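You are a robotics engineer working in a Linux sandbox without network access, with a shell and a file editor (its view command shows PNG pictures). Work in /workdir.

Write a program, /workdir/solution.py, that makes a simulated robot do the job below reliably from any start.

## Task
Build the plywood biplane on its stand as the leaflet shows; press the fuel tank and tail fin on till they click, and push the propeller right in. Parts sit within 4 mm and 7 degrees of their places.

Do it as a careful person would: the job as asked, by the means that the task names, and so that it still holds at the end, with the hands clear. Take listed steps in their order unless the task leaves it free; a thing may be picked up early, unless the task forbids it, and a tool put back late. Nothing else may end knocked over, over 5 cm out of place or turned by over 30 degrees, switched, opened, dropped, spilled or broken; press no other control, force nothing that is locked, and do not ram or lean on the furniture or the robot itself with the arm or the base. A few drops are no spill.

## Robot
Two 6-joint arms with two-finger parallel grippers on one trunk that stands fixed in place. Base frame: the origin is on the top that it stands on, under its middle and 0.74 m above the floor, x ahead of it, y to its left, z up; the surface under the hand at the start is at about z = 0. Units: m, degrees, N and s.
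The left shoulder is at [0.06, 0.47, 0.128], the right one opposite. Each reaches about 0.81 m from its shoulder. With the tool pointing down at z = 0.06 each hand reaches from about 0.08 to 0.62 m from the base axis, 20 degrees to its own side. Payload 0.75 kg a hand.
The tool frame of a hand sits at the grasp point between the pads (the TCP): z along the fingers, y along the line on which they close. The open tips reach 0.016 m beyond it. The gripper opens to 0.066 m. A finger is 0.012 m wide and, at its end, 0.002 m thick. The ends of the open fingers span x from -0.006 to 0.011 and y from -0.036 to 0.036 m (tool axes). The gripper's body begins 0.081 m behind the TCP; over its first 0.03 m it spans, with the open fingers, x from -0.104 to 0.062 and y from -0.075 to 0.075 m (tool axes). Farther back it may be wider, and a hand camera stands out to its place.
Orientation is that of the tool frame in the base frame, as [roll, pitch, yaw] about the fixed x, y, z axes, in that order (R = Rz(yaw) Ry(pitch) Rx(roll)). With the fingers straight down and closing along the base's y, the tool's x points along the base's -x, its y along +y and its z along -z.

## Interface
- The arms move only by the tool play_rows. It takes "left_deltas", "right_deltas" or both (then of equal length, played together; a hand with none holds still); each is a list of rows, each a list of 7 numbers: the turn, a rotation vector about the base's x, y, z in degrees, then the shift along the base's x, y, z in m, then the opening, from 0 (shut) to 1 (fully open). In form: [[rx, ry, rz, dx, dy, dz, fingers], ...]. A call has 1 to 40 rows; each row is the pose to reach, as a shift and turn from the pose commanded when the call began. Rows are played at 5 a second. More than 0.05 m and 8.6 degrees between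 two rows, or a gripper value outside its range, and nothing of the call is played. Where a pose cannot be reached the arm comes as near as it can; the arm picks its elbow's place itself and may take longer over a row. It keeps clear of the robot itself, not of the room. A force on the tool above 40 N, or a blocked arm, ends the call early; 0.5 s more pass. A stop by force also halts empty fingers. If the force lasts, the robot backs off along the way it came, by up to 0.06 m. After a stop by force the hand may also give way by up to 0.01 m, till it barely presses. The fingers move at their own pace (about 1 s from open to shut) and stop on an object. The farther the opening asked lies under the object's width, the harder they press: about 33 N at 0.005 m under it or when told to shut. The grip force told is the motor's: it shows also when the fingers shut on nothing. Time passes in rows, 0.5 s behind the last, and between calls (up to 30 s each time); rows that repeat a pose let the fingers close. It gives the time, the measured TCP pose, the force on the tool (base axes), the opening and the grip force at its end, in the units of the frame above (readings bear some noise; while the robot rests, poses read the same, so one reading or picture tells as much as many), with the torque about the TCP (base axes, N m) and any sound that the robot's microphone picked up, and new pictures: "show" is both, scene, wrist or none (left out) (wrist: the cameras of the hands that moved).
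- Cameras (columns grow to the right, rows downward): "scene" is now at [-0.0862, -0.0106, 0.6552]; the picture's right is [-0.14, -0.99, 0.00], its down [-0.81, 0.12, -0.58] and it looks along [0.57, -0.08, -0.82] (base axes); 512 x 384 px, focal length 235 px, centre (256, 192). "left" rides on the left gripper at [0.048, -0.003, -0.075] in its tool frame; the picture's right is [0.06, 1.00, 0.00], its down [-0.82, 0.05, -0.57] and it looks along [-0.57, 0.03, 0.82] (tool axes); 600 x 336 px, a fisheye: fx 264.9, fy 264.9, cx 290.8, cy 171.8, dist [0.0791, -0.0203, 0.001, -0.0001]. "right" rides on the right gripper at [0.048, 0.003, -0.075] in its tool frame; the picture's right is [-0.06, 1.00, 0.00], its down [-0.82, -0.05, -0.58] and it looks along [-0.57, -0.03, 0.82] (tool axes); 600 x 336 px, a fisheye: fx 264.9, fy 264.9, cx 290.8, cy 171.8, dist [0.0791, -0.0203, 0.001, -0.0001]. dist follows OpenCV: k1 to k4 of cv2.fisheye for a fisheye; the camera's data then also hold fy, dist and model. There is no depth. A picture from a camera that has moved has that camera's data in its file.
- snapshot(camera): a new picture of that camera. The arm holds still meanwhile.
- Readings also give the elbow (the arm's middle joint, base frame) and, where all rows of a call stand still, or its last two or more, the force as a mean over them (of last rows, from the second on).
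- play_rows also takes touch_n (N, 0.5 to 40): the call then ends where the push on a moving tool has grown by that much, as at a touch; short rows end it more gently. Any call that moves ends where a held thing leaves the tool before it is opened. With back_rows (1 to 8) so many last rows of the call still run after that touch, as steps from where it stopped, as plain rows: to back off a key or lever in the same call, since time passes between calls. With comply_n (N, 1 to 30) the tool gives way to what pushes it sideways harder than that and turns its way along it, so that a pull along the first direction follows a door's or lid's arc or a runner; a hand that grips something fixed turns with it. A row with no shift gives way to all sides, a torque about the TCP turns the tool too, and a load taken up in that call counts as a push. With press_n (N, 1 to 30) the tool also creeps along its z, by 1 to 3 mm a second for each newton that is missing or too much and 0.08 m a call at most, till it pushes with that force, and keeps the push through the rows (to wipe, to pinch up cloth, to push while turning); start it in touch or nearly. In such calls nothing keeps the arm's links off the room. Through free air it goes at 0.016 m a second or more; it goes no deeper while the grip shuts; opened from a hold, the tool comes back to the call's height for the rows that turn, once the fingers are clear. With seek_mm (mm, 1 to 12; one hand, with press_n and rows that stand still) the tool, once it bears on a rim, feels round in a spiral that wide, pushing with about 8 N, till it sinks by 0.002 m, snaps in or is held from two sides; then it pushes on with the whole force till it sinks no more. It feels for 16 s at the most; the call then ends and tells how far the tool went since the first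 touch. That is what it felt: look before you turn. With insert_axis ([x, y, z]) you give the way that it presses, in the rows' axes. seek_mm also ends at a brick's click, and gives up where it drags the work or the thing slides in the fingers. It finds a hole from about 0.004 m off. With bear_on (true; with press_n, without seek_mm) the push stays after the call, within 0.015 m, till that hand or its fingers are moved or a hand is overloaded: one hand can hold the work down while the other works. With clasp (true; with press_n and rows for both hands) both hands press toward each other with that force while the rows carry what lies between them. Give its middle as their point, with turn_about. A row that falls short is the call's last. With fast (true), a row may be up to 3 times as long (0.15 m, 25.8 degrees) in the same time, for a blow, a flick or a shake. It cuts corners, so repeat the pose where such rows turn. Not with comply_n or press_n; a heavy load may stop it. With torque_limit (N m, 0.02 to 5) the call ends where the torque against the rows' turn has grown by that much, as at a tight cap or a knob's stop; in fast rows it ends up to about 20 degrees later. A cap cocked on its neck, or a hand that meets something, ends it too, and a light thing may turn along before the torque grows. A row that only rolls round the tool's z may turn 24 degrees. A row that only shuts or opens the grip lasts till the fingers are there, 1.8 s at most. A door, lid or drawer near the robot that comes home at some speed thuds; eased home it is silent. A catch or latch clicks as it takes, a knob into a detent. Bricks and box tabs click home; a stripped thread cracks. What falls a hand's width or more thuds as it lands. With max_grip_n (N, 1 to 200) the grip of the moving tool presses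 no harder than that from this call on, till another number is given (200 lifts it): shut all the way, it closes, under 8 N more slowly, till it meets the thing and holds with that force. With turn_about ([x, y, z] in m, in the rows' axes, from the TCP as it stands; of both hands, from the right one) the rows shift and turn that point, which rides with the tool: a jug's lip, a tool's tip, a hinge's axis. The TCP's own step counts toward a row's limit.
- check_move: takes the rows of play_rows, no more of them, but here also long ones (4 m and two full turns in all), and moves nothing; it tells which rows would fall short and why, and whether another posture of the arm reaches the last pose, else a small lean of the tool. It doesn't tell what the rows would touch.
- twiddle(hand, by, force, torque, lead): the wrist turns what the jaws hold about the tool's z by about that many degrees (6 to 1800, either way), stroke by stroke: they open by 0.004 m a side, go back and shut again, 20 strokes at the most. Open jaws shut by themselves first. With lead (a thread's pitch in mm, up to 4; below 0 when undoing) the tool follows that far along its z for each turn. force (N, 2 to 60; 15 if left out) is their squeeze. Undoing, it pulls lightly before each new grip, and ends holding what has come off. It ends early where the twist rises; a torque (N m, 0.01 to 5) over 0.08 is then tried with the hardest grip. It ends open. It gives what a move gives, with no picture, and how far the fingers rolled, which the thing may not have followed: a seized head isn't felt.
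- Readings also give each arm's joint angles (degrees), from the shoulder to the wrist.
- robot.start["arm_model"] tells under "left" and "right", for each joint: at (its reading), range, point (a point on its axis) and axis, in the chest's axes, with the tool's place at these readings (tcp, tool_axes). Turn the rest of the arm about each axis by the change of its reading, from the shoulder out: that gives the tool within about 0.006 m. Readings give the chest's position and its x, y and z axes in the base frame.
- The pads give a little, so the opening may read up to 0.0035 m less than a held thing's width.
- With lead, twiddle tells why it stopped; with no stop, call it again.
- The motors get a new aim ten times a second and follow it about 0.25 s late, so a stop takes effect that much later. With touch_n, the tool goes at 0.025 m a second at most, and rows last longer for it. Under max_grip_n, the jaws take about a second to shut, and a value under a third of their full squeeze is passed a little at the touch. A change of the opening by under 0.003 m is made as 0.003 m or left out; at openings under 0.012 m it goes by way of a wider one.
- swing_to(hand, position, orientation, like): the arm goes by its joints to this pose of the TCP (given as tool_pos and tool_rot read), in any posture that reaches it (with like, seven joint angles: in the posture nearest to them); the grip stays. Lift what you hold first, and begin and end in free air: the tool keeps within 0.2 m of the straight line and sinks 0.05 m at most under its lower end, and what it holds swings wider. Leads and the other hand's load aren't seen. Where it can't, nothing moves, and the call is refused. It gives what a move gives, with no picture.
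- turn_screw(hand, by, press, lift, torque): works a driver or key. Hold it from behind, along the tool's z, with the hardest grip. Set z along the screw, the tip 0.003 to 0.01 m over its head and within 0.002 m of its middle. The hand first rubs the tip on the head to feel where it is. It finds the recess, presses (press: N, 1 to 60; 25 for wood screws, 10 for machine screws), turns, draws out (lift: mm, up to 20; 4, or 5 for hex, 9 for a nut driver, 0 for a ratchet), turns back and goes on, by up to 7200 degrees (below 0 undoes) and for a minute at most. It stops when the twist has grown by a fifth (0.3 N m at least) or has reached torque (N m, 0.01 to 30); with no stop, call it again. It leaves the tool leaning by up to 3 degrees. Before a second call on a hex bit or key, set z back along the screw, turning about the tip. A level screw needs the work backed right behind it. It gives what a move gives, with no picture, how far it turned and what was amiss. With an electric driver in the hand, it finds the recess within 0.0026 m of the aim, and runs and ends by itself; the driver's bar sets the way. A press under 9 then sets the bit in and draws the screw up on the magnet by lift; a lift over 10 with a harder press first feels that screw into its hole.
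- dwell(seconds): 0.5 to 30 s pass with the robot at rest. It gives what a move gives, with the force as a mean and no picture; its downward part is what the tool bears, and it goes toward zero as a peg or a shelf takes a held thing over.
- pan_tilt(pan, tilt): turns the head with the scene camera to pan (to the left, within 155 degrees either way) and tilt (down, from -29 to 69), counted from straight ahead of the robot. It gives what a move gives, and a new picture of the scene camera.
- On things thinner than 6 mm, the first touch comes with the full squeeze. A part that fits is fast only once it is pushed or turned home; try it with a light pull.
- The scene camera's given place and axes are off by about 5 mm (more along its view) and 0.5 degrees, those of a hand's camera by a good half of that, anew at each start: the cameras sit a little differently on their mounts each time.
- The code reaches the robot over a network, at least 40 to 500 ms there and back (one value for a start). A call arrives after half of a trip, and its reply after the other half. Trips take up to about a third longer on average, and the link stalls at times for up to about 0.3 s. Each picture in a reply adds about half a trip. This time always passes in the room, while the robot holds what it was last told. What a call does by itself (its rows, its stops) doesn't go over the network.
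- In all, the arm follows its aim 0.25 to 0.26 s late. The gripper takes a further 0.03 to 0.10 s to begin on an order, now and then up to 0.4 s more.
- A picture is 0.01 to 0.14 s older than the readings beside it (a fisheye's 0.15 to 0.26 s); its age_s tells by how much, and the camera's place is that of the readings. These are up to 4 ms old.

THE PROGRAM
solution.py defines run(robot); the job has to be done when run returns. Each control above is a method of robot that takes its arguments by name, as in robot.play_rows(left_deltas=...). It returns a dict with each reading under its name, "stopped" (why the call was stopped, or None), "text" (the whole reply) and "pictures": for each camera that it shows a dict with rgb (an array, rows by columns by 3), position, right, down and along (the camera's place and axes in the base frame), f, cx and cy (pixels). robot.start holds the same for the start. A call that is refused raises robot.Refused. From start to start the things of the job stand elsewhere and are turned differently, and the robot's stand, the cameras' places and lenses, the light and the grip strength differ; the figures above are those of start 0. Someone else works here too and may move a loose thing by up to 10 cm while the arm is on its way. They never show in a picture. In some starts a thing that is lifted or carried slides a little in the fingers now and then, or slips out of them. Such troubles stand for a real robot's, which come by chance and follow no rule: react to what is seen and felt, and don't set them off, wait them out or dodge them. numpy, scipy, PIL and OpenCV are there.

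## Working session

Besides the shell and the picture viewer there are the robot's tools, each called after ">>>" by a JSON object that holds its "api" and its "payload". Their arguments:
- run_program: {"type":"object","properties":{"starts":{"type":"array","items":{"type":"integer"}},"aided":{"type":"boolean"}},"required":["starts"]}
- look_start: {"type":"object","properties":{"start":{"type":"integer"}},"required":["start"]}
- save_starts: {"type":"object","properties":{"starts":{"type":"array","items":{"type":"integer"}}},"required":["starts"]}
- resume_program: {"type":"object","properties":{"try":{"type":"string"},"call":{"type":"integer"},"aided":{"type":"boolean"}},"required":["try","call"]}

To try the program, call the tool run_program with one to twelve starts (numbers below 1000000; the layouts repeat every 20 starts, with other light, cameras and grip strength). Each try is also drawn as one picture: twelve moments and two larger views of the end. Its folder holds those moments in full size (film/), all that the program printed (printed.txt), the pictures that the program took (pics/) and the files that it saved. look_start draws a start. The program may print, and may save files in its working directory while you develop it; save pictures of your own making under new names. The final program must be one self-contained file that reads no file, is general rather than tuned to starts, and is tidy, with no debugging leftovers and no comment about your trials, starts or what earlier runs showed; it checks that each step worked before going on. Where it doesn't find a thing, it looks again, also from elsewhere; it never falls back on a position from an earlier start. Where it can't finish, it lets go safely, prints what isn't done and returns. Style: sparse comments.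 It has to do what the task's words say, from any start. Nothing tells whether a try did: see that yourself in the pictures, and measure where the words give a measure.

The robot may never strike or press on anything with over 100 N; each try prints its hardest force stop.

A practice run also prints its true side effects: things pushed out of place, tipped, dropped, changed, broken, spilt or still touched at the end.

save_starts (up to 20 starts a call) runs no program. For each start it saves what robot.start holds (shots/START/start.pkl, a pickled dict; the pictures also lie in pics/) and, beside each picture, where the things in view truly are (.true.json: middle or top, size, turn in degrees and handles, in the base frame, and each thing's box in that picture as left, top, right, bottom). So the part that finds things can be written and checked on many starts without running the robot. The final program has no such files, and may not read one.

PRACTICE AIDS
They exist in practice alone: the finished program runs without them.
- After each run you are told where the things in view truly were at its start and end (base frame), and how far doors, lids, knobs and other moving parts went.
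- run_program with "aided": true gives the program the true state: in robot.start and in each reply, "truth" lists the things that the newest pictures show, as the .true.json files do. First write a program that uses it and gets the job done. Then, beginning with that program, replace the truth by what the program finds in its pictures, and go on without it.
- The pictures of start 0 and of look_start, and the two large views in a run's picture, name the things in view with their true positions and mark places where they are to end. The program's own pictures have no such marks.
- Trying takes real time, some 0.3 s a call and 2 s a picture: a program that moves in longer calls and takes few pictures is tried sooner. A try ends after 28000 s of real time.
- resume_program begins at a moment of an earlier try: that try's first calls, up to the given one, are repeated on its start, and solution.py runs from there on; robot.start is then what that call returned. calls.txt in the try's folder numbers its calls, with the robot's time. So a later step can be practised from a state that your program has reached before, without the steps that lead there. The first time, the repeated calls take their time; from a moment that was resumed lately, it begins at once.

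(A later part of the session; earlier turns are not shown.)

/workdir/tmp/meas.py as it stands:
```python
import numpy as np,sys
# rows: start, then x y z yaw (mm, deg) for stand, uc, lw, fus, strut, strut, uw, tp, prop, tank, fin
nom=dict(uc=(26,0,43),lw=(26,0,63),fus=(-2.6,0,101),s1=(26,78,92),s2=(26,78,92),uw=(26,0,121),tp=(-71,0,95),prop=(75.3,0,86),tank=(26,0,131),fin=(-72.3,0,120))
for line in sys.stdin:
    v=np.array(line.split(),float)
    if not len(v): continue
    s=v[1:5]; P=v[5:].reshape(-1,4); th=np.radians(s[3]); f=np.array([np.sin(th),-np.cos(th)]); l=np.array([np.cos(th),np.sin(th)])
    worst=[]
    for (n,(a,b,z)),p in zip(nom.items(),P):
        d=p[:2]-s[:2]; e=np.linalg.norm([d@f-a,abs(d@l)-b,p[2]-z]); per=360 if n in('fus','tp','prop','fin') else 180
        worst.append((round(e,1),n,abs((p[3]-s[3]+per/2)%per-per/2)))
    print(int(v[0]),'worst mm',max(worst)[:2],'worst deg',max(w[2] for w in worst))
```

```bash
cd /workdir; python3 tmp/meas.py <<'EOF'
502 299 51 41 159  308 76 43 159  308 76 63 159  298 49 101 160  235 104 92 -21  380 48 92 -21  307 76 121 -21  275 -16 95 161  324 123 86 160  307 76 131 -20  274 -17 120 159
498 294 71 41 -98  268 74 43 -98  267 74 63 -97  296 70 101 -97  257 -3 92 -97  278 151 92 -97  268 74 121 -98  364 62 95 -97  218 80 86 -98  267 74 131 83  365 61 120 -97
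499 279 -51 41 88  305 -52 43 88  305 -52 63 -92  276 -50 101 87  308 27 92 -92  302 -129 92 -93  305 -52 121 -92  208 -45 95 86  354 -55 86 87  305 -52 131 87  206 -46 120 87
500 252 -16 41 117  275 -4 43 117  275 -4 63 -63  250 -17 101 117  239 66 92 -63  310 -74 92 -63  275 -4 121 -63  189 -48 95 118  319 19 86 118  275 -4 131 117  188 -49 120 117
503 303 41 41 91  330 42 43 -89  330 42 63 -88  301 41 101 92  328 119 92 92  332 -36 92 -89  330 42 121 -88  233 38 95 92  380 43 86 91  330 42 131 92  231 39 120 92
504 247 -56 41 -87  221 -58 43 -87  221 -58 63 -86  250 -56 101 -87  226 -136 92 -86  216 20 92 -86  221 -57 121 -86  318 -52 95 -87  171 -61 86 -85  221 -58 131 -87  319 -52 120 -87
505 316 -26 41 160  325 -1 43 -20  325 -1 63 -20  316 -28 101 162  251 26 92 -20  398 -27 92 -20  325 -1 121 -20  294 -93 95 161  340 47 86 162  325 -1 131 -18  294 -94 120 162
506 372 64 41 -70  347 56 43 110  347 55 63 -71  374 65 101 -70  373 -18 92 -71  322 129 92 -71  348 55 121 -71  439 88 95 -71  301 39 86 -70  348 55 131 -71  440 88 120 -70
507 286 17 41 -26  274 -6 43 -26  274 -7 63 -26  287 19 101 -27  344 -41 92 -26  204 27 92 -26  274 -6 121 -26  318 81 95 -26  252 -51 86 -26  274 -6 131 -26  318 82 120 -26
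508 333 -14 41 -83  307 -17 43 -82  307 -18 63 -82  335 -13 101 -81  318 -95 92 -82  296 59 92 -82  307 -17 121 -82  403 -3 95 -81  258 -25 86 -82  307 -17 131 99  405 -2 120 -81
509 294 -94 41 -166  287 -69 43 14  287 -70 63 -166  294 -97 101 -165  212 -89 92 14  363 -50 92 -166  287 -70 121 -166  312 -163 95 -166  275 -21 86 -166  287 -69 131 15  312 -165 120 -165
510 300 -81 41 -121  277 -68 43 59  277 -67 63 -120  301 -82 101 -121  237 -135 92 60  316 0 92 -120  277 -68 121 -120  360 -118 95 -121  234 -42 86 -120  277 -68 131 -121  361 -118 120 -121
EOF
```

```text
502 worst mm (np.float64(2.6), 'prop') worst deg 2.0
498 worst mm (np.float64(2.1), 'prop') worst deg 1.0
499 worst mm (np.float64(3.5), 'tp') worst deg 2.0
500 worst mm (np.float64(1.0), 's1') worst deg 1.0
503 worst mm (np.float64(2.0), 'tp') worst deg 1.0
504 worst mm (np.float64(1.3), 'prop') worst deg 2.0
505 worst mm (np.float64(2.8), 'prop') worst deg 2.0
506 worst mm (np.float64(1.3), 's2') worst deg 1.0
507 worst mm (np.float64(1.0), 's2') worst deg 1.0
508 worst mm (np.float64(3.2), 'fin') worst deg 2.0
509 worst mm (np.float64(1.4), 'uw') worst deg 1.0
510 worst mm (np.float64(2.0), 's2') worst deg 1.0
```

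View /workdir/runs/074_start499/film.png

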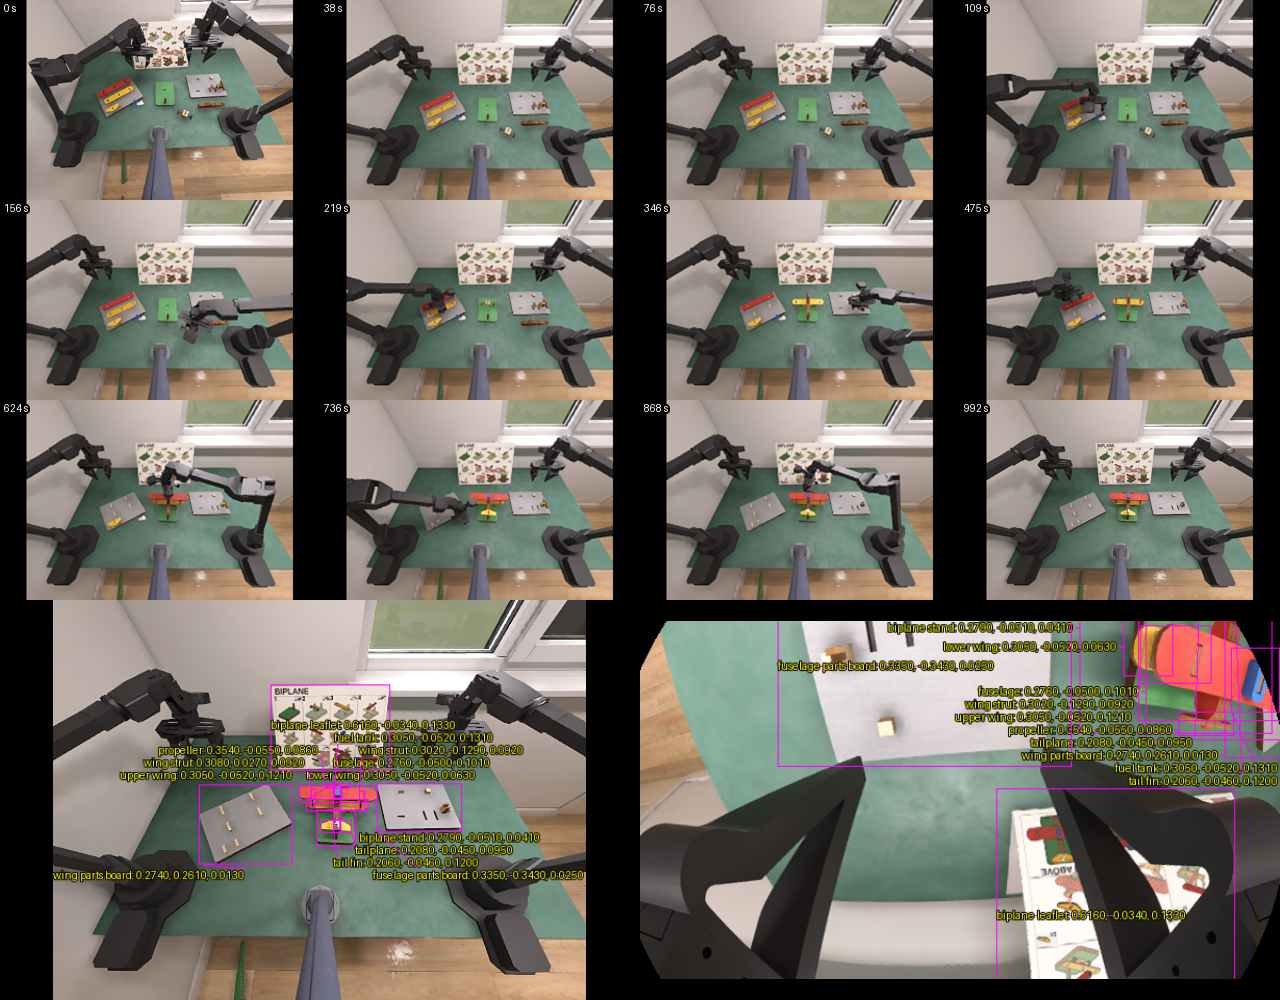

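>>> {"api": "run_program", "payload": {"starts": [511,512,513,514,515,516,517,518,519,520,521,522]}}

```text
start 511: the program ran to its end; ended at 1070 s after 505 calls; force stops 0; side effects: none; picture: runs/075_start511/film.png
truly, at the start (base frame, m): biplane stand middle [0.25, -0.059, 0.041], turned 41.0 degrees; undercarriage middle [0.237, -0.274, 0.04], turned -89.0 degrees; lower wing middle [0.278, 0.279, 0.028], turned -89.0 degrees; fuselage middle [0.122, -0.28, 0.035], turned -22.0 degrees; wing strut middle [0.241, -0.356, 0.036], turned -89.0 degrees; wing strut middle [0.241, -0.394, 0.036], turned -89.0 degrees; upper wing middle [0.351, 0.28, 0.028], turned -89.0 degrees; tailplane middle [0.206, 0.35, 0.028], turned -89.0 degrees; propeller middle [0.258, -0.43, 0.043], turned 1.0 degrees; fuel tank middle [0.11, 0.3, 0.007], turned -13.0 degrees; tail fin middle [0.133, 0.154, 0.006], turned -50.0 degrees; biplane leaflet middle [0.52, -0.042, 0.133], turned -86.0 degrees; wing parts board middle [0.283, 0.279, 0.013], turned -89.0 degrees; fuselage parts board middle [0.286, -0.339, 0.025], turned -89.0 degrees
truly, at the end (base frame, m): biplane stand middle [0.249, -0.06, 0.041], turned 41.0 degrees; undercarriage middle [0.266, -0.08, 0.043], turned 41.0 degrees; lower wing middle [0.266, -0.08, 0.063], turned -139.0 degrees; fuselage middle [0.247, -0.059, 0.101], turned 41.0 degrees; wing strut middle [0.325, -0.029, 0.092], turned 42.0 degrees; wing strut middle [0.208, -0.132, 0.092], turned -139.0 degrees; upper wing middle [0.266, -0.08, 0.121], turned 41.0 degrees; tailplane middle [0.202, -0.007, 0.095], turned 41.0 degrees; propeller middle [0.299, -0.117, 0.086], turned 43.0 degrees; fuel tank middle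 [0.266, -0.08, 0.131], turned -139.0 degrees; tail fin middle [0.201, -0.006, 0.12], turned 42.0 degrees; fuselage parts board middle [0.286, -0.34, 0.025], turned -89.0 degrees; wing parts board middle [0.283, 0.279, 0.013], turned -89.0 degrees; biplane leaflet middle [0.52, -0.042, 0.133], turned -86.0 degrees
the upper wing is not home
The biplane is built.

start 512: the program ran to its end; ended at 884 s after 439 calls; force stops 0; side effects: none; picture: runs/075_start512/film.png
truly, at the start (base frame, m): biplane stand middle [0.292, 0.022, 0.041], turned 15.0 degrees; undercarriage middle [0.288, -0.18, 0.04], turned -87.0 degrees; lower wing middle [0.336, 0.332, 0.028], turned -92.0 degrees; fuselage middle [0.391, -0.225, 0.051], turned -177.0 degrees; wing strut middle [0.295, -0.262, 0.036], turned -87.0 degrees; wing strut middle [0.297, -0.3, 0.036], turned -87.0 degrees; upper wing middle [0.409, 0.33, 0.028], turned -92.0 degrees; tailplane middle [0.267, 0.406, 0.028], turned -92.0 degrees; propeller middle [0.315, -0.336, 0.043], turned 3.0 degrees; fuel tank middle [0.197, 0.368, 0.007], turned -17.0 degrees; tail fin middle [0.231, 0.185, 0.006], turned 16.0 degrees; wing parts board middle [0.341, 0.332, 0.013], turned -92.0 degrees; fuselage parts board middle [0.34, -0.244, 0.025], turned -87.0 degrees; biplane leaflet middle [0.591, 0.094, 0.133], turned -96.0 degrees
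truly, at the end (base frame, m): biplane stand middle [0.291, 0.021, 0.041], turned 14.0 degrees; undercarriage middle [0.297, -0.004, 0.043], turned 14.0 degrees; lower wing middle [0.297, -0.004, 0.063], turned 14.0 degrees; fuselage middle [0.291, 0.024, 0.101], turned 13.0 degrees; wing strut middle [0.373, 0.015, 0.092], turned 14.0 degrees; wing strut middle [0.222, -0.023, 0.092], turned -166.0 degrees; upper wing middle [0.297, -0.004, 0.121], turned -166.0 degrees; tailplane middle [0.275, 0.09, 0.095], turned 13.0 degrees; propeller middle [0.309, -0.052, 0.086], turned 14.0 degrees; fuel tank middle [0.297, -0.004, 0.131], turned -166.0 degrees; tail fin middle [0.275, 0.092, 0.12], turned 14.0 degrees; wing parts board middle [0.341, 0.332, 0.013], turned -92.0 degrees; fuselage parts board middle [0.339, -0.244, 0.025], turned -87.0 degrees; biplane leaflet middle [0.591, 0.094, 0.133], turned -96.0 degrees
The biplane is built.

start 513: the program ran to its end; ended at 1164 s after 524 calls; force stops 0; side effects: none; picture: runs/075_start513/film.png
truly, at the start (base frame, m): biplane stand middle [0.297, -0.028, 0.041], turned 56.0 degrees; undercarriage middle [0.091, -0.233, 0.036], turned -2.0 degrees; lower wing middle [0.275, 0.259, 0.028], turned -84.0 degrees; fuselage middle [0.295, -0.169, 0.035], turned 88.0 degrees; wing strut middle [0.258, -0.365, 0.036], turned -85.0 degrees; wing strut middle [0.262, -0.403, 0.036], turned -85.0 degrees; upper wing middle [0.347, 0.266, 0.028], turned -84.0 degrees; tailplane middle [0.197, 0.323, 0.028], turned -84.0 degrees; propeller middle [0.281, -0.438, 0.043], turned 5.0 degrees; fuel tank middle [0.131, 0.131, 0.007], turned -84.0 degrees; tail fin middle [0.276, 0.114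, 0.006], turned 35.0 degrees; wing parts board middle [0.28, 0.259, 0.013], turned -84.0 degrees; biplane leaflet middle [0.562, -0.054, 0.133], turned -92.0 degrees; fuselage parts board middle [0.303, -0.345, 0.025], turned -85.0 degrees
truly, at the end (base frame, m): biplane stand middle [0.297, -0.028, 0.041], turned 55.0 degrees; undercarriage middle [0.318, -0.043, 0.043], turned 55.0 degrees; lower wing middle [0.318, -0.043, 0.063], turned -124.0 degrees; fuselage middle [0.295, -0.027, 0.101], turned 56.0 degrees; wing strut middle [0.362, 0.021, 0.092], turned -124.0 degrees; wing strut middle [0.275, -0.108, 0.092], turned -124.0 degrees; upper wing middle [0.318, -0.043, 0.121], turned 56.0 degrees; tailplane middle [0.238, 0.012, 0.095], turned 56.0 degrees; propeller middle [0.359, -0.071, 0.086], turned 57.0 degrees; fuel tank middle [0.318, -0.043, 0.131], turned -125.0 degrees; tail fin middle [0.237, 0.013, 0.12], turned 56.0 degrees; fuselage parts board middle [0.302, -0.345, 0.025], turned -85.0 degrees; wing parts board middle [0.28, 0.259, 0.013], turned -84.0 degrees; biplane leaflet middle [0.562, -0.054, 0.133], turned -92.0 degrees
the upper wing is not home
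The biplane is built.

start 514: the program ran to its end; ended at 1113 s after 522 calls; force stops 0; side effects: none; picture: runs/075_start514/film.png
truly, at the start (base frame, m): biplane stand middle [0.344, 0.059, 0.041], turned 41.0 degrees; undercarriage middle [0.303, -0.154, 0.04], turned -91.0 degrees; lower wing middle [0.339, 0.333, 0.028], turned -82.0 degrees; fuselage middle [0.402, -0.206, 0.051], turned 179.0 degrees; wing strut middle [0.304, -0.236, 0.036], turned -91.0 degrees; wing strut middle [0.303, -0.274, 0.036], turned -91.0 degrees; upper wing middle [0.411, 0.343, 0.028], turned -82.0 degrees; tailplane middle [0.258, 0.394, 0.028], turned -82.0 degrees; propeller middle [0.319, -0.311, 0.043], turned -1.0 degrees; fuel tank middle [0.178, 0.278, 0.007], turned 64.0 degrees; tail fin middle [0.175, 0.191, 0.006], turned 135.0 degrees; wing parts board middle [0.343, 0.333, 0.013], turned -82.0 degrees; fuselage parts board middle [0.35, -0.221, 0.025], turned -91.0 degrees; biplane leaflet middle [0.596, 0.09, 0.133], turned -83.0 degrees
truly, at the end (base frame, m): biplane stand middle [0.342, 0.055, 0.041], turned 40.0 degrees; undercarriage middle [0.358, 0.035, 0.043], turned -140.0 degrees; lower wing middle [0.358, 0.035, 0.063], turned -140.0 degrees; fuselage middle [0.34, 0.057, 0.101], turned 41.0 degrees; wing strut middle [0.418, 0.086, 0.092], turned 40.0 degrees; wing strut middle [0.299, -0.016, 0.092], turned -140.0 degrees; upper wing middle [0.358, 0.035, 0.121], turned -139.0 degrees; tailplane middle [0.295, 0.109, 0.095], turned 41.0 degrees; propeller middle [0.391, -0.003, 0.086], turned 41.0 degrees; fuel tank middle [0.358, 0.035, 0.131], turned -139.0 degrees; tail fin middle [0.294, 0.11,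 0.12], turned 42.0 degrees; wing parts board middle [0.343, 0.333, 0.013], turned -82.0 degrees; fuselage parts board middle [0.349, -0.222, 0.025], turned -91.0 degrees; biplane leaflet middle [0.596, 0.09, 0.133], turned -83.0 degrees
a move ended early: stopped in row 5 (left hand): the held thing left the tool; the commanded pose is now the measured one
The biplane is built.

start 515: the program ran to its end; ended at 1064 s after 496 calls; force stops 0; side effects: none; picture: runs/075_start515/film.png
truly, at the start (base frame, m): biplane stand middle [0.286, -0.029, 0.041], turned -94.0 degrees; undercarriage middle [0.248, -0.239, 0.04], turned -98.0 degrees; lower wing middle [0.264, 0.243, 0.028], turned -85.0 degrees; fuselage middle [0.34, -0.304, 0.051], turned 172.0 degrees; wing strut middle [0.239, -0.321, 0.036], turned -98.0 degrees; wing strut middle [0.233, -0.358, 0.036], turned -98.0 degrees; upper wing middle [0.336, 0.249, 0.028], turned -85.0 degrees; tailplane middle [0.186, 0.307, 0.028], turned -85.0 degrees; propeller middle [0.244, -0.397, 0.043], turned -8.0 degrees; fuel tank middle [0.159, 0.171, 0.018], turned 98.0 degrees; tail fin middle [0.261, 0.086, 0.006], turned -31.0 degrees; fuselage parts board middle [0.286, -0.311, 0.025], turned -98.0 degrees; biplane leaflet middle [0.539, 0.001, 0.133], turned -96.0 degrees; wing parts board middle [0.269, 0.243, 0.013], turned -85.0 degrees
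truly, at the end (base frame, m): biplane stand middle [0.285, -0.031, 0.041], turned -93.0 degrees; undercarriage middle [0.259, -0.03, 0.043], turned -93.0 degrees; lower wing middle [0.259, -0.03, 0.063], turned -93.0 degrees; fuselage middle [0.288, -0.032, 0.101], turned -94.0 degrees; wing strut middle [0.255, -0.108, 0.092], turned -93.0 degrees; wing strut middle [0.263, 0.048, 0.092], turned -93.0 degrees; upper wing middle [0.259, -0.03, 0.121], turned -93.0 degrees; tailplane middle [0.356, -0.036, 0.095], turned -93.0 degrees; propeller middle [0.21, -0.027, 0.086], turned -94.0 degrees; fuel tank middle [0.259, -0.03, 0.131], turned -94.0 degrees; tail fin middle [0.357, -0.036, 0.12], turned -94.0 degrees; fuselage parts board middle [0.284, -0.313, 0.025], turned -98.0 degrees; wing parts board middle [0.269, 0.243, 0.013], turned -85.0 degrees; biplane leaflet middle [0.539, 0.001, 0.133], turned -96.0 degrees
a move ended early: stopped in row 11 (right hand): the held thing left the tool; the commanded pose is now the measured one
The biplane is built.

start 516: the program ran to its end; ended at 1046 s after 478 calls; force stops 0; side effects: none; picture: runs/075_start516/film.png
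truly, at the start (base frame, m): biplane stand middle [0.324, 0.061, 0.041], turned -117.0 degrees; undercarriage middle [0.277, -0.122, 0.04], turned -94.0 degrees; lower wing middle [0.297, 0.391, 0.028], turned -79.0 degrees; fuselage middle [0.373, -0.179, 0.051], turned 176.0 degrees; wing strut middle [0.273, -0.204, 0.036], turned -94.0 degrees; wing strut middle [0.271, -0.242, 0.036], turned -94.0 degrees; upper wing middle [0.369, 0.405, 0.028], turned -79.0 degrees; tailplane middle [0.214, 0.448, 0.028], turned -79.0 degrees; propeller middle [0.284, -0.279, 0.043], turned -4.0 degrees; fuel tank middle [0.232, 0.356, 0.023], turned 11.0 degrees; tail fin middle [0.283, 0.232, 0.006], turned -81.0 degrees; fuselage parts board middle [0.32, -0.191, 0.025], turned -94.0 degrees; wing parts board middle [0.302, 0.392, 0.013], turned -79.0 degrees; biplane leaflet middle [0.602, 0.09, 0.133], turned -88.0 degrees
truly, at the end (base frame, m): biplane stand middle [0.323, 0.059, 0.041], turned -117.0 degrees; undercarriage middle [0.3, 0.071, 0.043], turned -116.0 degrees; lower wing middle [0.3, 0.071, 0.063], turned -116.0 degrees; fuselage middle [0.325, 0.058, 0.101], turned -117.0 degrees; wing strut middle [0.266, 0.001, 0.092], turned 64.0 degrees; wing strut middle [0.334, 0.141, 0.092], turned -116.0 degrees; upper wing middle [0.3, 0.071, 0.121], turned -116.0 degrees; tailplane middle [0.386, 0.027, 0.095], turned -117.0 degrees; propeller middle [0.255, 0.094, 0.086], turned -117.0 degrees; fuel tank middle [0.3, 0.071, 0.131], turned 63.0 degrees; tail fin middle [0.388, 0.026, 0.12], turned -117.0 degrees; wing parts board middle [0.302, 0.392, 0.013], turned -79.0 degrees; fuselage parts board middle [0.319, -0.191, 0.025], turned -94.0 degrees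; biplane leaflet middle [0.602, 0.09, 0.133], turned -88.0 degrees
The biplane is built.

start 517: the program ran to its end; ended at 906 s after 419 calls; force stops 0; side effects: none; picture: runs/075_start517/film.png
truly, at the start (base frame, m): biplane stand middle [0.285, 0.077, 0.041], turned 89.0 degrees; undercarriage middle [0.311, -0.128, 0.04], turned -88.0 degrees; lower wing middle [0.328, 0.439, 0.028], turned -90.0 degrees; fuselage middle [0.413, -0.175, 0.051], turned -178.0 degrees; wing strut middle [0.316, -0.21, 0.036], turned -88.0 degrees; wing strut middle [0.317, -0.248, 0.036], turned -88.0 degrees; upper wing middle [0.401, 0.438, 0.028], turned -90.0 degrees; tailplane middle [0.258, 0.512, 0.028], turned -90.0 degrees; propeller middle [0.335, -0.284, 0.043], turned 2.0 degrees; fuel tank middle [0.192, 0.434, 0.007], turned -108.0 degrees; tail fin middle [0.153, 0.268, 0.006], turned -55.0 degrees; wing parts board middle [0.333, 0.439, 0.013], turned -90.0 degrees; fuselage parts board middle [0.361, -0.192, 0.025], turned -88.0 degrees; biplane leaflet middle [0.606, 0.045, 0.133], turned -89.0 degrees
truly, at the end (base frame, m): biplane stand middle [0.283, 0.074, 0.041], turned 88.0 degrees; undercarriage middle [0.309, 0.073, 0.043], turned -93.0 degrees; lower wing middle [0.309, 0.073, 0.063], turned -94.0 degrees; fuselage middle [0.281, 0.074, 0.101], turned 88.0 degrees; wing strut middle [0.314, 0.151, 0.092], turned 87.0 degrees; wing strut middle [0.304, -0.005, 0.092], turned -94.0 degrees; upper wing middle [0.309, 0.073, 0.121], turned -94.0 degrees; tailplane middle [0.212, 0.076, 0.095], turned 88.0 degrees; propeller middle [0.36, 0.071, 0.086], turned 88.0 degrees; fuel tank middle [0.309, 0.073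, 0.131], turned 88.0 degrees; tail fin middle [0.211, 0.077, 0.12], turned 88.0 degrees; wing parts board middle [0.333, 0.439, 0.013], turned -90.0 degrees; fuselage parts board middle [0.36, -0.194, 0.025], turned -88.0 degrees; biplane leaflet middle [0.606, 0.045, 0.133], turned -89.0 degrees
the tank is not where it should be
The biplane is built.

start 518: the program ran to its end; ended at 922 s after 454 calls; force stops 0; side effects: none; picture: runs/075_start518/film.png
truly, at the start (base frame, m): biplane stand middle [0.297, 0.077, 0.041], turned -100.0 degrees; undercarriage middle [0.362, -0.335, 0.036], turned 172.0 degrees; lower wing middle [0.334, 0.433, 0.028], turned -79.0 degrees; fuselage middle [0.446, 0.169, 0.035], turned 3.0 degrees; wing strut middle [0.304, -0.181, 0.036], turned -92.0 degrees; wing strut middle [0.303, -0.219, 0.036], turned -92.0 degrees; upper wing middle [0.406, 0.447, 0.028], turned -79.0 degrees; tailplane middle [0.251, 0.49, 0.028], turned -79.0 degrees; propeller middle [0.317, -0.256, 0.043], turned -2.0 degrees; fuel tank middle [0.292, 0.261, 0.007], turned 53.0 degrees; tail fin middle [0.253, 0.191, 0.006], turned -174.0 degrees; fuselage parts board middle [0.351, -0.167, 0.025], turned -92.0 degrees; wing parts board middle [0.339, 0.434, 0.013], turned -79.0 degrees; biplane leaflet middle [0.604, 0.146, 0.133], turned -93.0 degrees
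truly, at the end (base frame, m): biplane stand middle [0.294, 0.07, 0.041], turned -99.0 degrees; undercarriage middle [0.268, 0.074, 0.043], turned -99.0 degrees; lower wing middle [0.268, 0.074, 0.063], turned -98.0 degrees; fuselage middle [0.296, 0.07, 0.101], turned -98.0 degrees; wing strut middle [0.257, -0.003, 0.092], turned -98.0 degrees; wing strut middle [0.279, 0.151, 0.092], turned -98.0 degrees; upper wing middle [0.268, 0.074, 0.121], turned -98.0 degrees; tailplane middle [0.364, 0.06, 0.095], turned -100.0 degrees; propeller middle [0.219, 0.081, 0.086], turned -99.0 degrees; fuel tank middle [0.268, 0.074, 0.131], turned 82.0 degrees; tail fin middle [0.365, 0.06, 0.12], turned -99.0 degrees; wing parts board middle [0.339, 0.434, 0.013], turned -79.0 degrees; fuselage parts board middle [0.35, -0.167, 0.025], turned -92.0 degrees; biplane leaflet middle [0.604, 0.146, 0.133], turned -93.0 degrees
The biplane is built.

start 519: the program ran to its end; ended at 1094 s after 490 calls; force stops 0; side effects: none; picture: runs/075_start519/film.png
truly, at the start (base frame, m): biplane stand middle [0.278, -0.049, 0.041], turned 89.0 degrees; undercarriage middle [0.116, -0.16, 0.036], turned 63.0 degrees; lower wing middle [0.27, 0.259, 0.028], turned -58.0 degrees; fuselage middle [0.177, -0.342, 0.035], turned -178.0 degrees; wing strut middle [0.29, -0.36, 0.036], turned -88.0 degrees; wing strut middle [0.291, -0.398, 0.036], turned -88.0 degrees; upper wing middle [0.332, 0.297, 0.028], turned -58.0 degrees; tailplane middle [0.172, 0.282, 0.028], turned -58.0 degrees; propeller middle [0.308, -0.434, 0.043], turned 2.0 degrees; fuel tank middle [0.214, 0.152, 0.016], turned 87.0 degrees; tail fin middle [0.208, 0.118, 0.006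], turned 121.0 degrees; wing parts board middle [0.274, 0.261, 0.013], turned -58.0 degrees; fuselage parts board middle [0.336, -0.343, 0.025], turned -88.0 degrees; biplane leaflet middle [0.616, -0.034, 0.133], turned -88.0 degrees
truly, at the end (base frame, m): biplane stand middle [0.277, -0.051, 0.041], turned 88.0 degrees; undercarriage middle [0.303, -0.052, 0.043], turned -92.0 degrees; lower wing middle [0.303, -0.052, 0.063], turned -92.0 degrees; fuselage middle [0.274, -0.051, 0.101], turned 89.0 degrees; wing strut middle [0.305, 0.026, 0.092], turned -92.0 degrees; wing strut middle [0.301, -0.13, 0.092], turned -92.0 degrees; upper wing middle [0.303, -0.052, 0.121], turned -92.0 degrees; tailplane middle [0.206, -0.05, 0.095], turned 89.0 degrees; propeller middle [0.353, -0.053, 0.086], turned 89.0 degrees; fuel tank middle [0.303, -0.052, 0.131], turned 89.0 degrees; tail fin middle [0.205, -0.05, 0.12], turned 89.0 degrees; fuselage parts board middle [0.335, -0.343, 0.025], turned -89.0 degrees; wing parts board middle [0.274, 0.261, 0.013], turned -58.0 degrees; biplane leaflet middle [0.616, -0.034, 0.133], turned -88.0 degrees
The biplane is built.

start 520: the program ran to its end; ended at 1067 s after 429 calls; force stops 0; side effects: none; picture: runs/075_start520/film.png
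truly, at the start (base frame, m): biplane stand middle [0.252, -0.013, 0.041], turned 118.0 degrees; undercarriage middle [0.281, -0.161, 0.036], turned 176.0 degrees; lower wing middle [0.275, 0.263, 0.028], turned -91.0 degrees; fuselage middle [0.29, -0.547, 0.035], turned -94.0 degrees; wing strut middle [0.247, -0.376, 0.036], turned -93.0 degrees; wing strut middle [0.244, -0.414, 0.036], turned -93.0 degrees; upper wing middle [0.348, 0.262, 0.028], turned -91.0 degrees; tailplane middle [0.206, 0.336, 0.028], turned -91.0 degrees; propeller middle [0.258, -0.452, 0.043], turned -3.0 degrees; fuel tank middle [0.135, 0.202, 0.007], turned 89.0 degrees; tail fin middle [0.203, 0.177, 0.038], turned -1.0 degrees; biplane leaflet middle [0.534, -0.045, 0.133], turned -93.0 degrees; wing parts board middle [0.28, 0.263, 0.013], turned -91.0 degrees; fuselage parts board middle [0.293, -0.363, 0.025], turned -93.0 degrees
truly, at the end (base frame, m): biplane stand middle [0.252, -0.015, 0.041], turned 117.0 degrees; undercarriage middle [0.275, -0.003, 0.043], turned 117.0 degrees; lower wing middle [0.275, -0.003, 0.063], turned -63.0 degrees; fuselage middle [0.25, -0.016, 0.101], turned 118.0 degrees; wing strut middle [0.239, 0.066, 0.092], turned 118.0 degrees; wing strut middle [0.311, -0.072, 0.092], turned -62.0 degrees; upper wing middle [0.275, -0.003, 0.121], turned -62.0 degrees; tailplane middle [0.189, -0.048, 0.095], turned 118.0 degrees; propeller middle [0.319, 0.02, 0.086], turned 117.0 degrees; fuel tank middle [0.275, -0.003, 0.131], turned -62.0 degrees; tail fin middle [0.188, -0.049, 0.12], turned 118.0 degrees; fuselage parts board middle [0.293, -0.362, 0.025], turned -94.0 degrees; wing parts board middle [0.28, 0.263, 0.013], turned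 -91.0 degrees; biplane leaflet middle [0.534, -0.045, 0.133], turned -93.0 degrees
The biplane is built.

start 521: the program ran to its end; ended at 851 s after 395 calls; force stops 0; side effects: none; picture: runs/075_start521/film.png
truly, at the start (base frame, m): biplane stand middle [0.328, 0.07, 0.041], turned -101.0 degrees; undercarriage middle [0.294, -0.165, 0.04], turned -83.0 degrees; lower wing middle [0.33, 0.356, 0.028], turned -94.0 degrees; fuselage middle [0.167, -0.164, 0.035], turned -166.0 degrees; wing strut middle [0.307, -0.246, 0.036], turned -83.0 degrees; wing strut middle [0.312, -0.284, 0.036], turned -83.0 degrees; upper wing middle [0.403, 0.35, 0.028], turned -94.0 degrees; tailplane middle [0.265, 0.433, 0.028], turned -94.0 degrees; propeller middle [0.333, -0.318, 0.043], turned 7.0 degrees; fuel tank middle [0.194, 0.308, 0.007], turned 14.0 degrees; tail fin middle [0.17, 0.223, 0.006], turned -116.0 degrees; wing parts board middle [0.335, 0.355, 0.013], turned -94.0 degrees; fuselage parts board middle [0.351, -0.224, 0.025], turned -83.0 degrees; biplane leaflet middle [0.602, 0.048, 0.133], turned -93.0 degrees
truly, at the end (base frame, m): biplane stand middle [0.324, 0.065, 0.041], turned -99.0 degrees; undercarriage middle [0.299, 0.069, 0.043], turned -99.0 degrees; lower wing middle [0.299, 0.069, 0.063], turned -99.0 degrees; fuselage middle [0.327, 0.065, 0.101], turned -98.0 degrees; wing strut middle [0.286, -0.008, 0.092], turned -99.0 degrees; wing strut middle [0.311, 0.146, 0.092], turned -99.0 degrees; upper wing middle [0.299, 0.069, 0.121], turned -99.0 degrees; tailplane middle [0.395, 0.055, 0.095], turned -98.0 degrees; propeller middle [0.25, 0.076, 0.086], turned -100.0 degrees; fuel tank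 middle [0.299, 0.069, 0.131], turned 82.0 degrees; tail fin middle [0.396, 0.055, 0.12], turned -99.0 degrees; wing parts board middle [0.335, 0.355, 0.013], turned -94.0 degrees; fuselage parts board middle [0.35, -0.225, 0.025], turned -83.0 degrees; biplane leaflet middle [0.602, 0.048, 0.133], turned -93.0 degrees
The biplane is built.

start 522: the program ran to its end; ended at 1073 s after 521 calls; force stops 0; side effects: none; picture: runs/075_start522/film.png
truly, at the start (base frame, m): biplane stand middle [0.299, 0.051, 0.041], turned 159.0 degrees; undercarriage middle [0.118, -0.034, 0.036], turned -122.0 degrees; lower wing middle [0.281, 0.391, 0.028], turned -93.0 degrees; fuselage middle [0.322, -0.239, 0.051], turned -178.0 degrees; wing strut middle [0.225, -0.273, 0.036], turned -88.0 degrees; wing strut middle [0.226, -0.311, 0.036], turned -88.0 degrees; upper wing middle [0.354, 0.388, 0.028], turned -93.0 degrees; tailplane middle [0.213, 0.467, 0.028], turned -93.0 degrees; propeller middle [0.243, -0.347, 0.043], turned 2.0 degrees; fuel tank middle [0.168, 0.298, 0.015], turned -94.0 degrees; tail fin middle [0.166, 0.157, 0.006], turned 32.0 degrees; biplane leaflet middle [0.524, 0.098, 0.133], turned -93.0 degrees; fuselage parts board middle [0.27, -0.256, 0.025], turned -88.0 degrees; wing parts board middle [0.286, 0.391, 0.013], turned -93.0 degrees
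truly, at the end (base frame, m): biplane stand middle [0.299, 0.051, 0.041], turned 159.0 degrees; undercarriage middle [0.308, 0.075, 0.043], turned 159.0 degrees; lower wing middle [0.308, 0.075, 0.063], turned -20.0 degrees; fuselage middle [0.298, 0.049, 0.101], turned 160.0 degrees; wing strut middle [0.234, 0.102, 0.092], turned -20.0 degrees; wing strut middle [0.381, 0.049, 0.092], turned -20.0 degrees; upper wing middle [0.308, 0.075, 0.121], turned -20.0 degrees; tailplane middle [0.275, -0.015, 0.095], turned 160.0 degrees; propeller middle [0.324, 0.122, 0.086], turned 160.0 degrees; fuel tank middle [0.308, 0.076, 0.131], turned -20.0 degrees; tail fin middle [0.274, -0.017, 0.12], turned 160.0 degrees; wing parts board middle [0.286, 0.391, 0.013], turned -93.0 degrees; fuselage parts board middle [0.27, -0.256, 0.025], turned -88.0 degrees; biplane leaflet middle [0.524, 0.098, 0.133], turned -93.0 degrees
a move ended early: stopped in row 17 (left hand): the held thing left the tool; the commanded pose is now the measured one
The biplane is built.
```

```bash
cd /workdir; python3 tmp/meas.py <<'EOF'
511 249 -60 41 41  266 -80 43 41  266 -80 63 -139  247 -59 101 41  325 -29 92 42  208 -132 92 -139  266 -80 121 41  202 -7 95 41  299 -117 86 43  266 -80 131 -139  201 -6 120 42
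512 291 21 41 14  297 -4 43 14  297 -4 63 14  291 24 101 13  373 15 92 14  222 -23 92 -166  297 -4 121 -166  275 90 95 13  309 -52 86 14  297 -4 131 -166  275 92 120 14
513 297 -28 41 55  318 -43 43 55  318 -43 63 -124  295 -27 101 56  362 21 92 -124  275 -108 92 -124  318 -43 121 56  238 12 95 56  359 -71 86 57  318 -43 131 -125  237 13 120 56
514 342 55 41 40  358 35 43 -140  358 35 63 -140  340 57 101 41  418 86 92 40  299 -16 92 -140  358 35 121 -139  295 109 95 41  391 -3 86 41  358 35 131 -139  294 110 120 42
515 285 -31 41 -93  259 -30 43 -93  259 -30 63 -93  288 -32 101 -94  255 -108 92 -93  263 48 92 -93  259 -30 121 -93  356 -36 95 -93  210 -27 86 -94  259 -30 131 -94  357 -36 120 -94
516 323 59 41 -117  300 71 43 -116  300 71 63 -116  325 58 101 -117  266 1 92 64  334 141 92 -116  300 71 121 -116  386 27 95 -117  255 94 86 -117  300 71 131 63  388 26 120 -117
517 283 74 41 88  309 73 43 -93  309 73 63 -94  281 74 101 88  314 151 92 87  304 -5 92 -94  309 73 121 -94  212 76 95 88  360 71 86 88  309 73 131 88  211 77 120 88
518 294 70 41 -99  268 74 43 -99  268 74 63 -98  296 70 101 -98  257 -3 92 -98  279 151 92 -98  268 74 121 -98  364 60 95 -100  219 81 86 -99  268 74 131 82  365 60 120 -99
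519 277 -51 41 88  303 -52 43 -92  303 -52 63 -92  274 -51 101 89  305 26 92 -92  301 -130 92 -92  303 -52 121 -92  206 -50 95 89  353 -53 86 89  303 -52 131 89  205 -50 120 89
520 252 -15 41 117  275 -3 43 117  275 -3 63 -63  250 -16 101 118  239 66 92 118  311 -72 92 -62  275 -3 121 -62  189 -48 95 118  319 20 86 117  275 -3 131 -62  188 -49 120 118
521 324 65 41 -99  299 69 43 -99  299 69 63 -99  327 65 101 -98  286 -8 92 -99  311 146 92 -99  299 69 121 -99  395 55 95 -98  250 76 86 -100  299 69 131 82  396 55 120 -99
522 299 51 41 159  308 75 43 159  308 75 63 -20  298 49 101 160  234 102 92 -20  381 49 92 -20  308 75 121 -20  275 -15 95 160  324 122 86 160  308 76 131 -20  274 -17 120 160
EOF
```

```text
511 worst mm (np.float64(1.5), 's2') worst deg 2.0
512 worst mm (np.float64(1.7), 'fin') worst deg 1.0
513 worst mm (np.float64(1.9), 's2') worst deg 2.0
514 worst mm (np.float64(1.6), 'fin') worst deg 2.0
515 worst mm (np.float64(1.3), 'tp') worst deg 1.0
516 worst mm (np.float64(1.6), 's1') worst deg 1.0
517 worst mm (np.float64(2.3), 's2') worst deg 2.0
518 worst mm (np.float64(1.5), 's2') worst deg 1.0
519 worst mm (np.float64(1.5), 'tp') worst deg 1.0
520 worst mm (np.float64(1.2), 'fin') worst deg 1.0
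521 worst mm (np.float64(1.4), 'tp') worst deg 1.0
522 worst mm (np.float64(2.1), 'prop') worst deg 1.0
```

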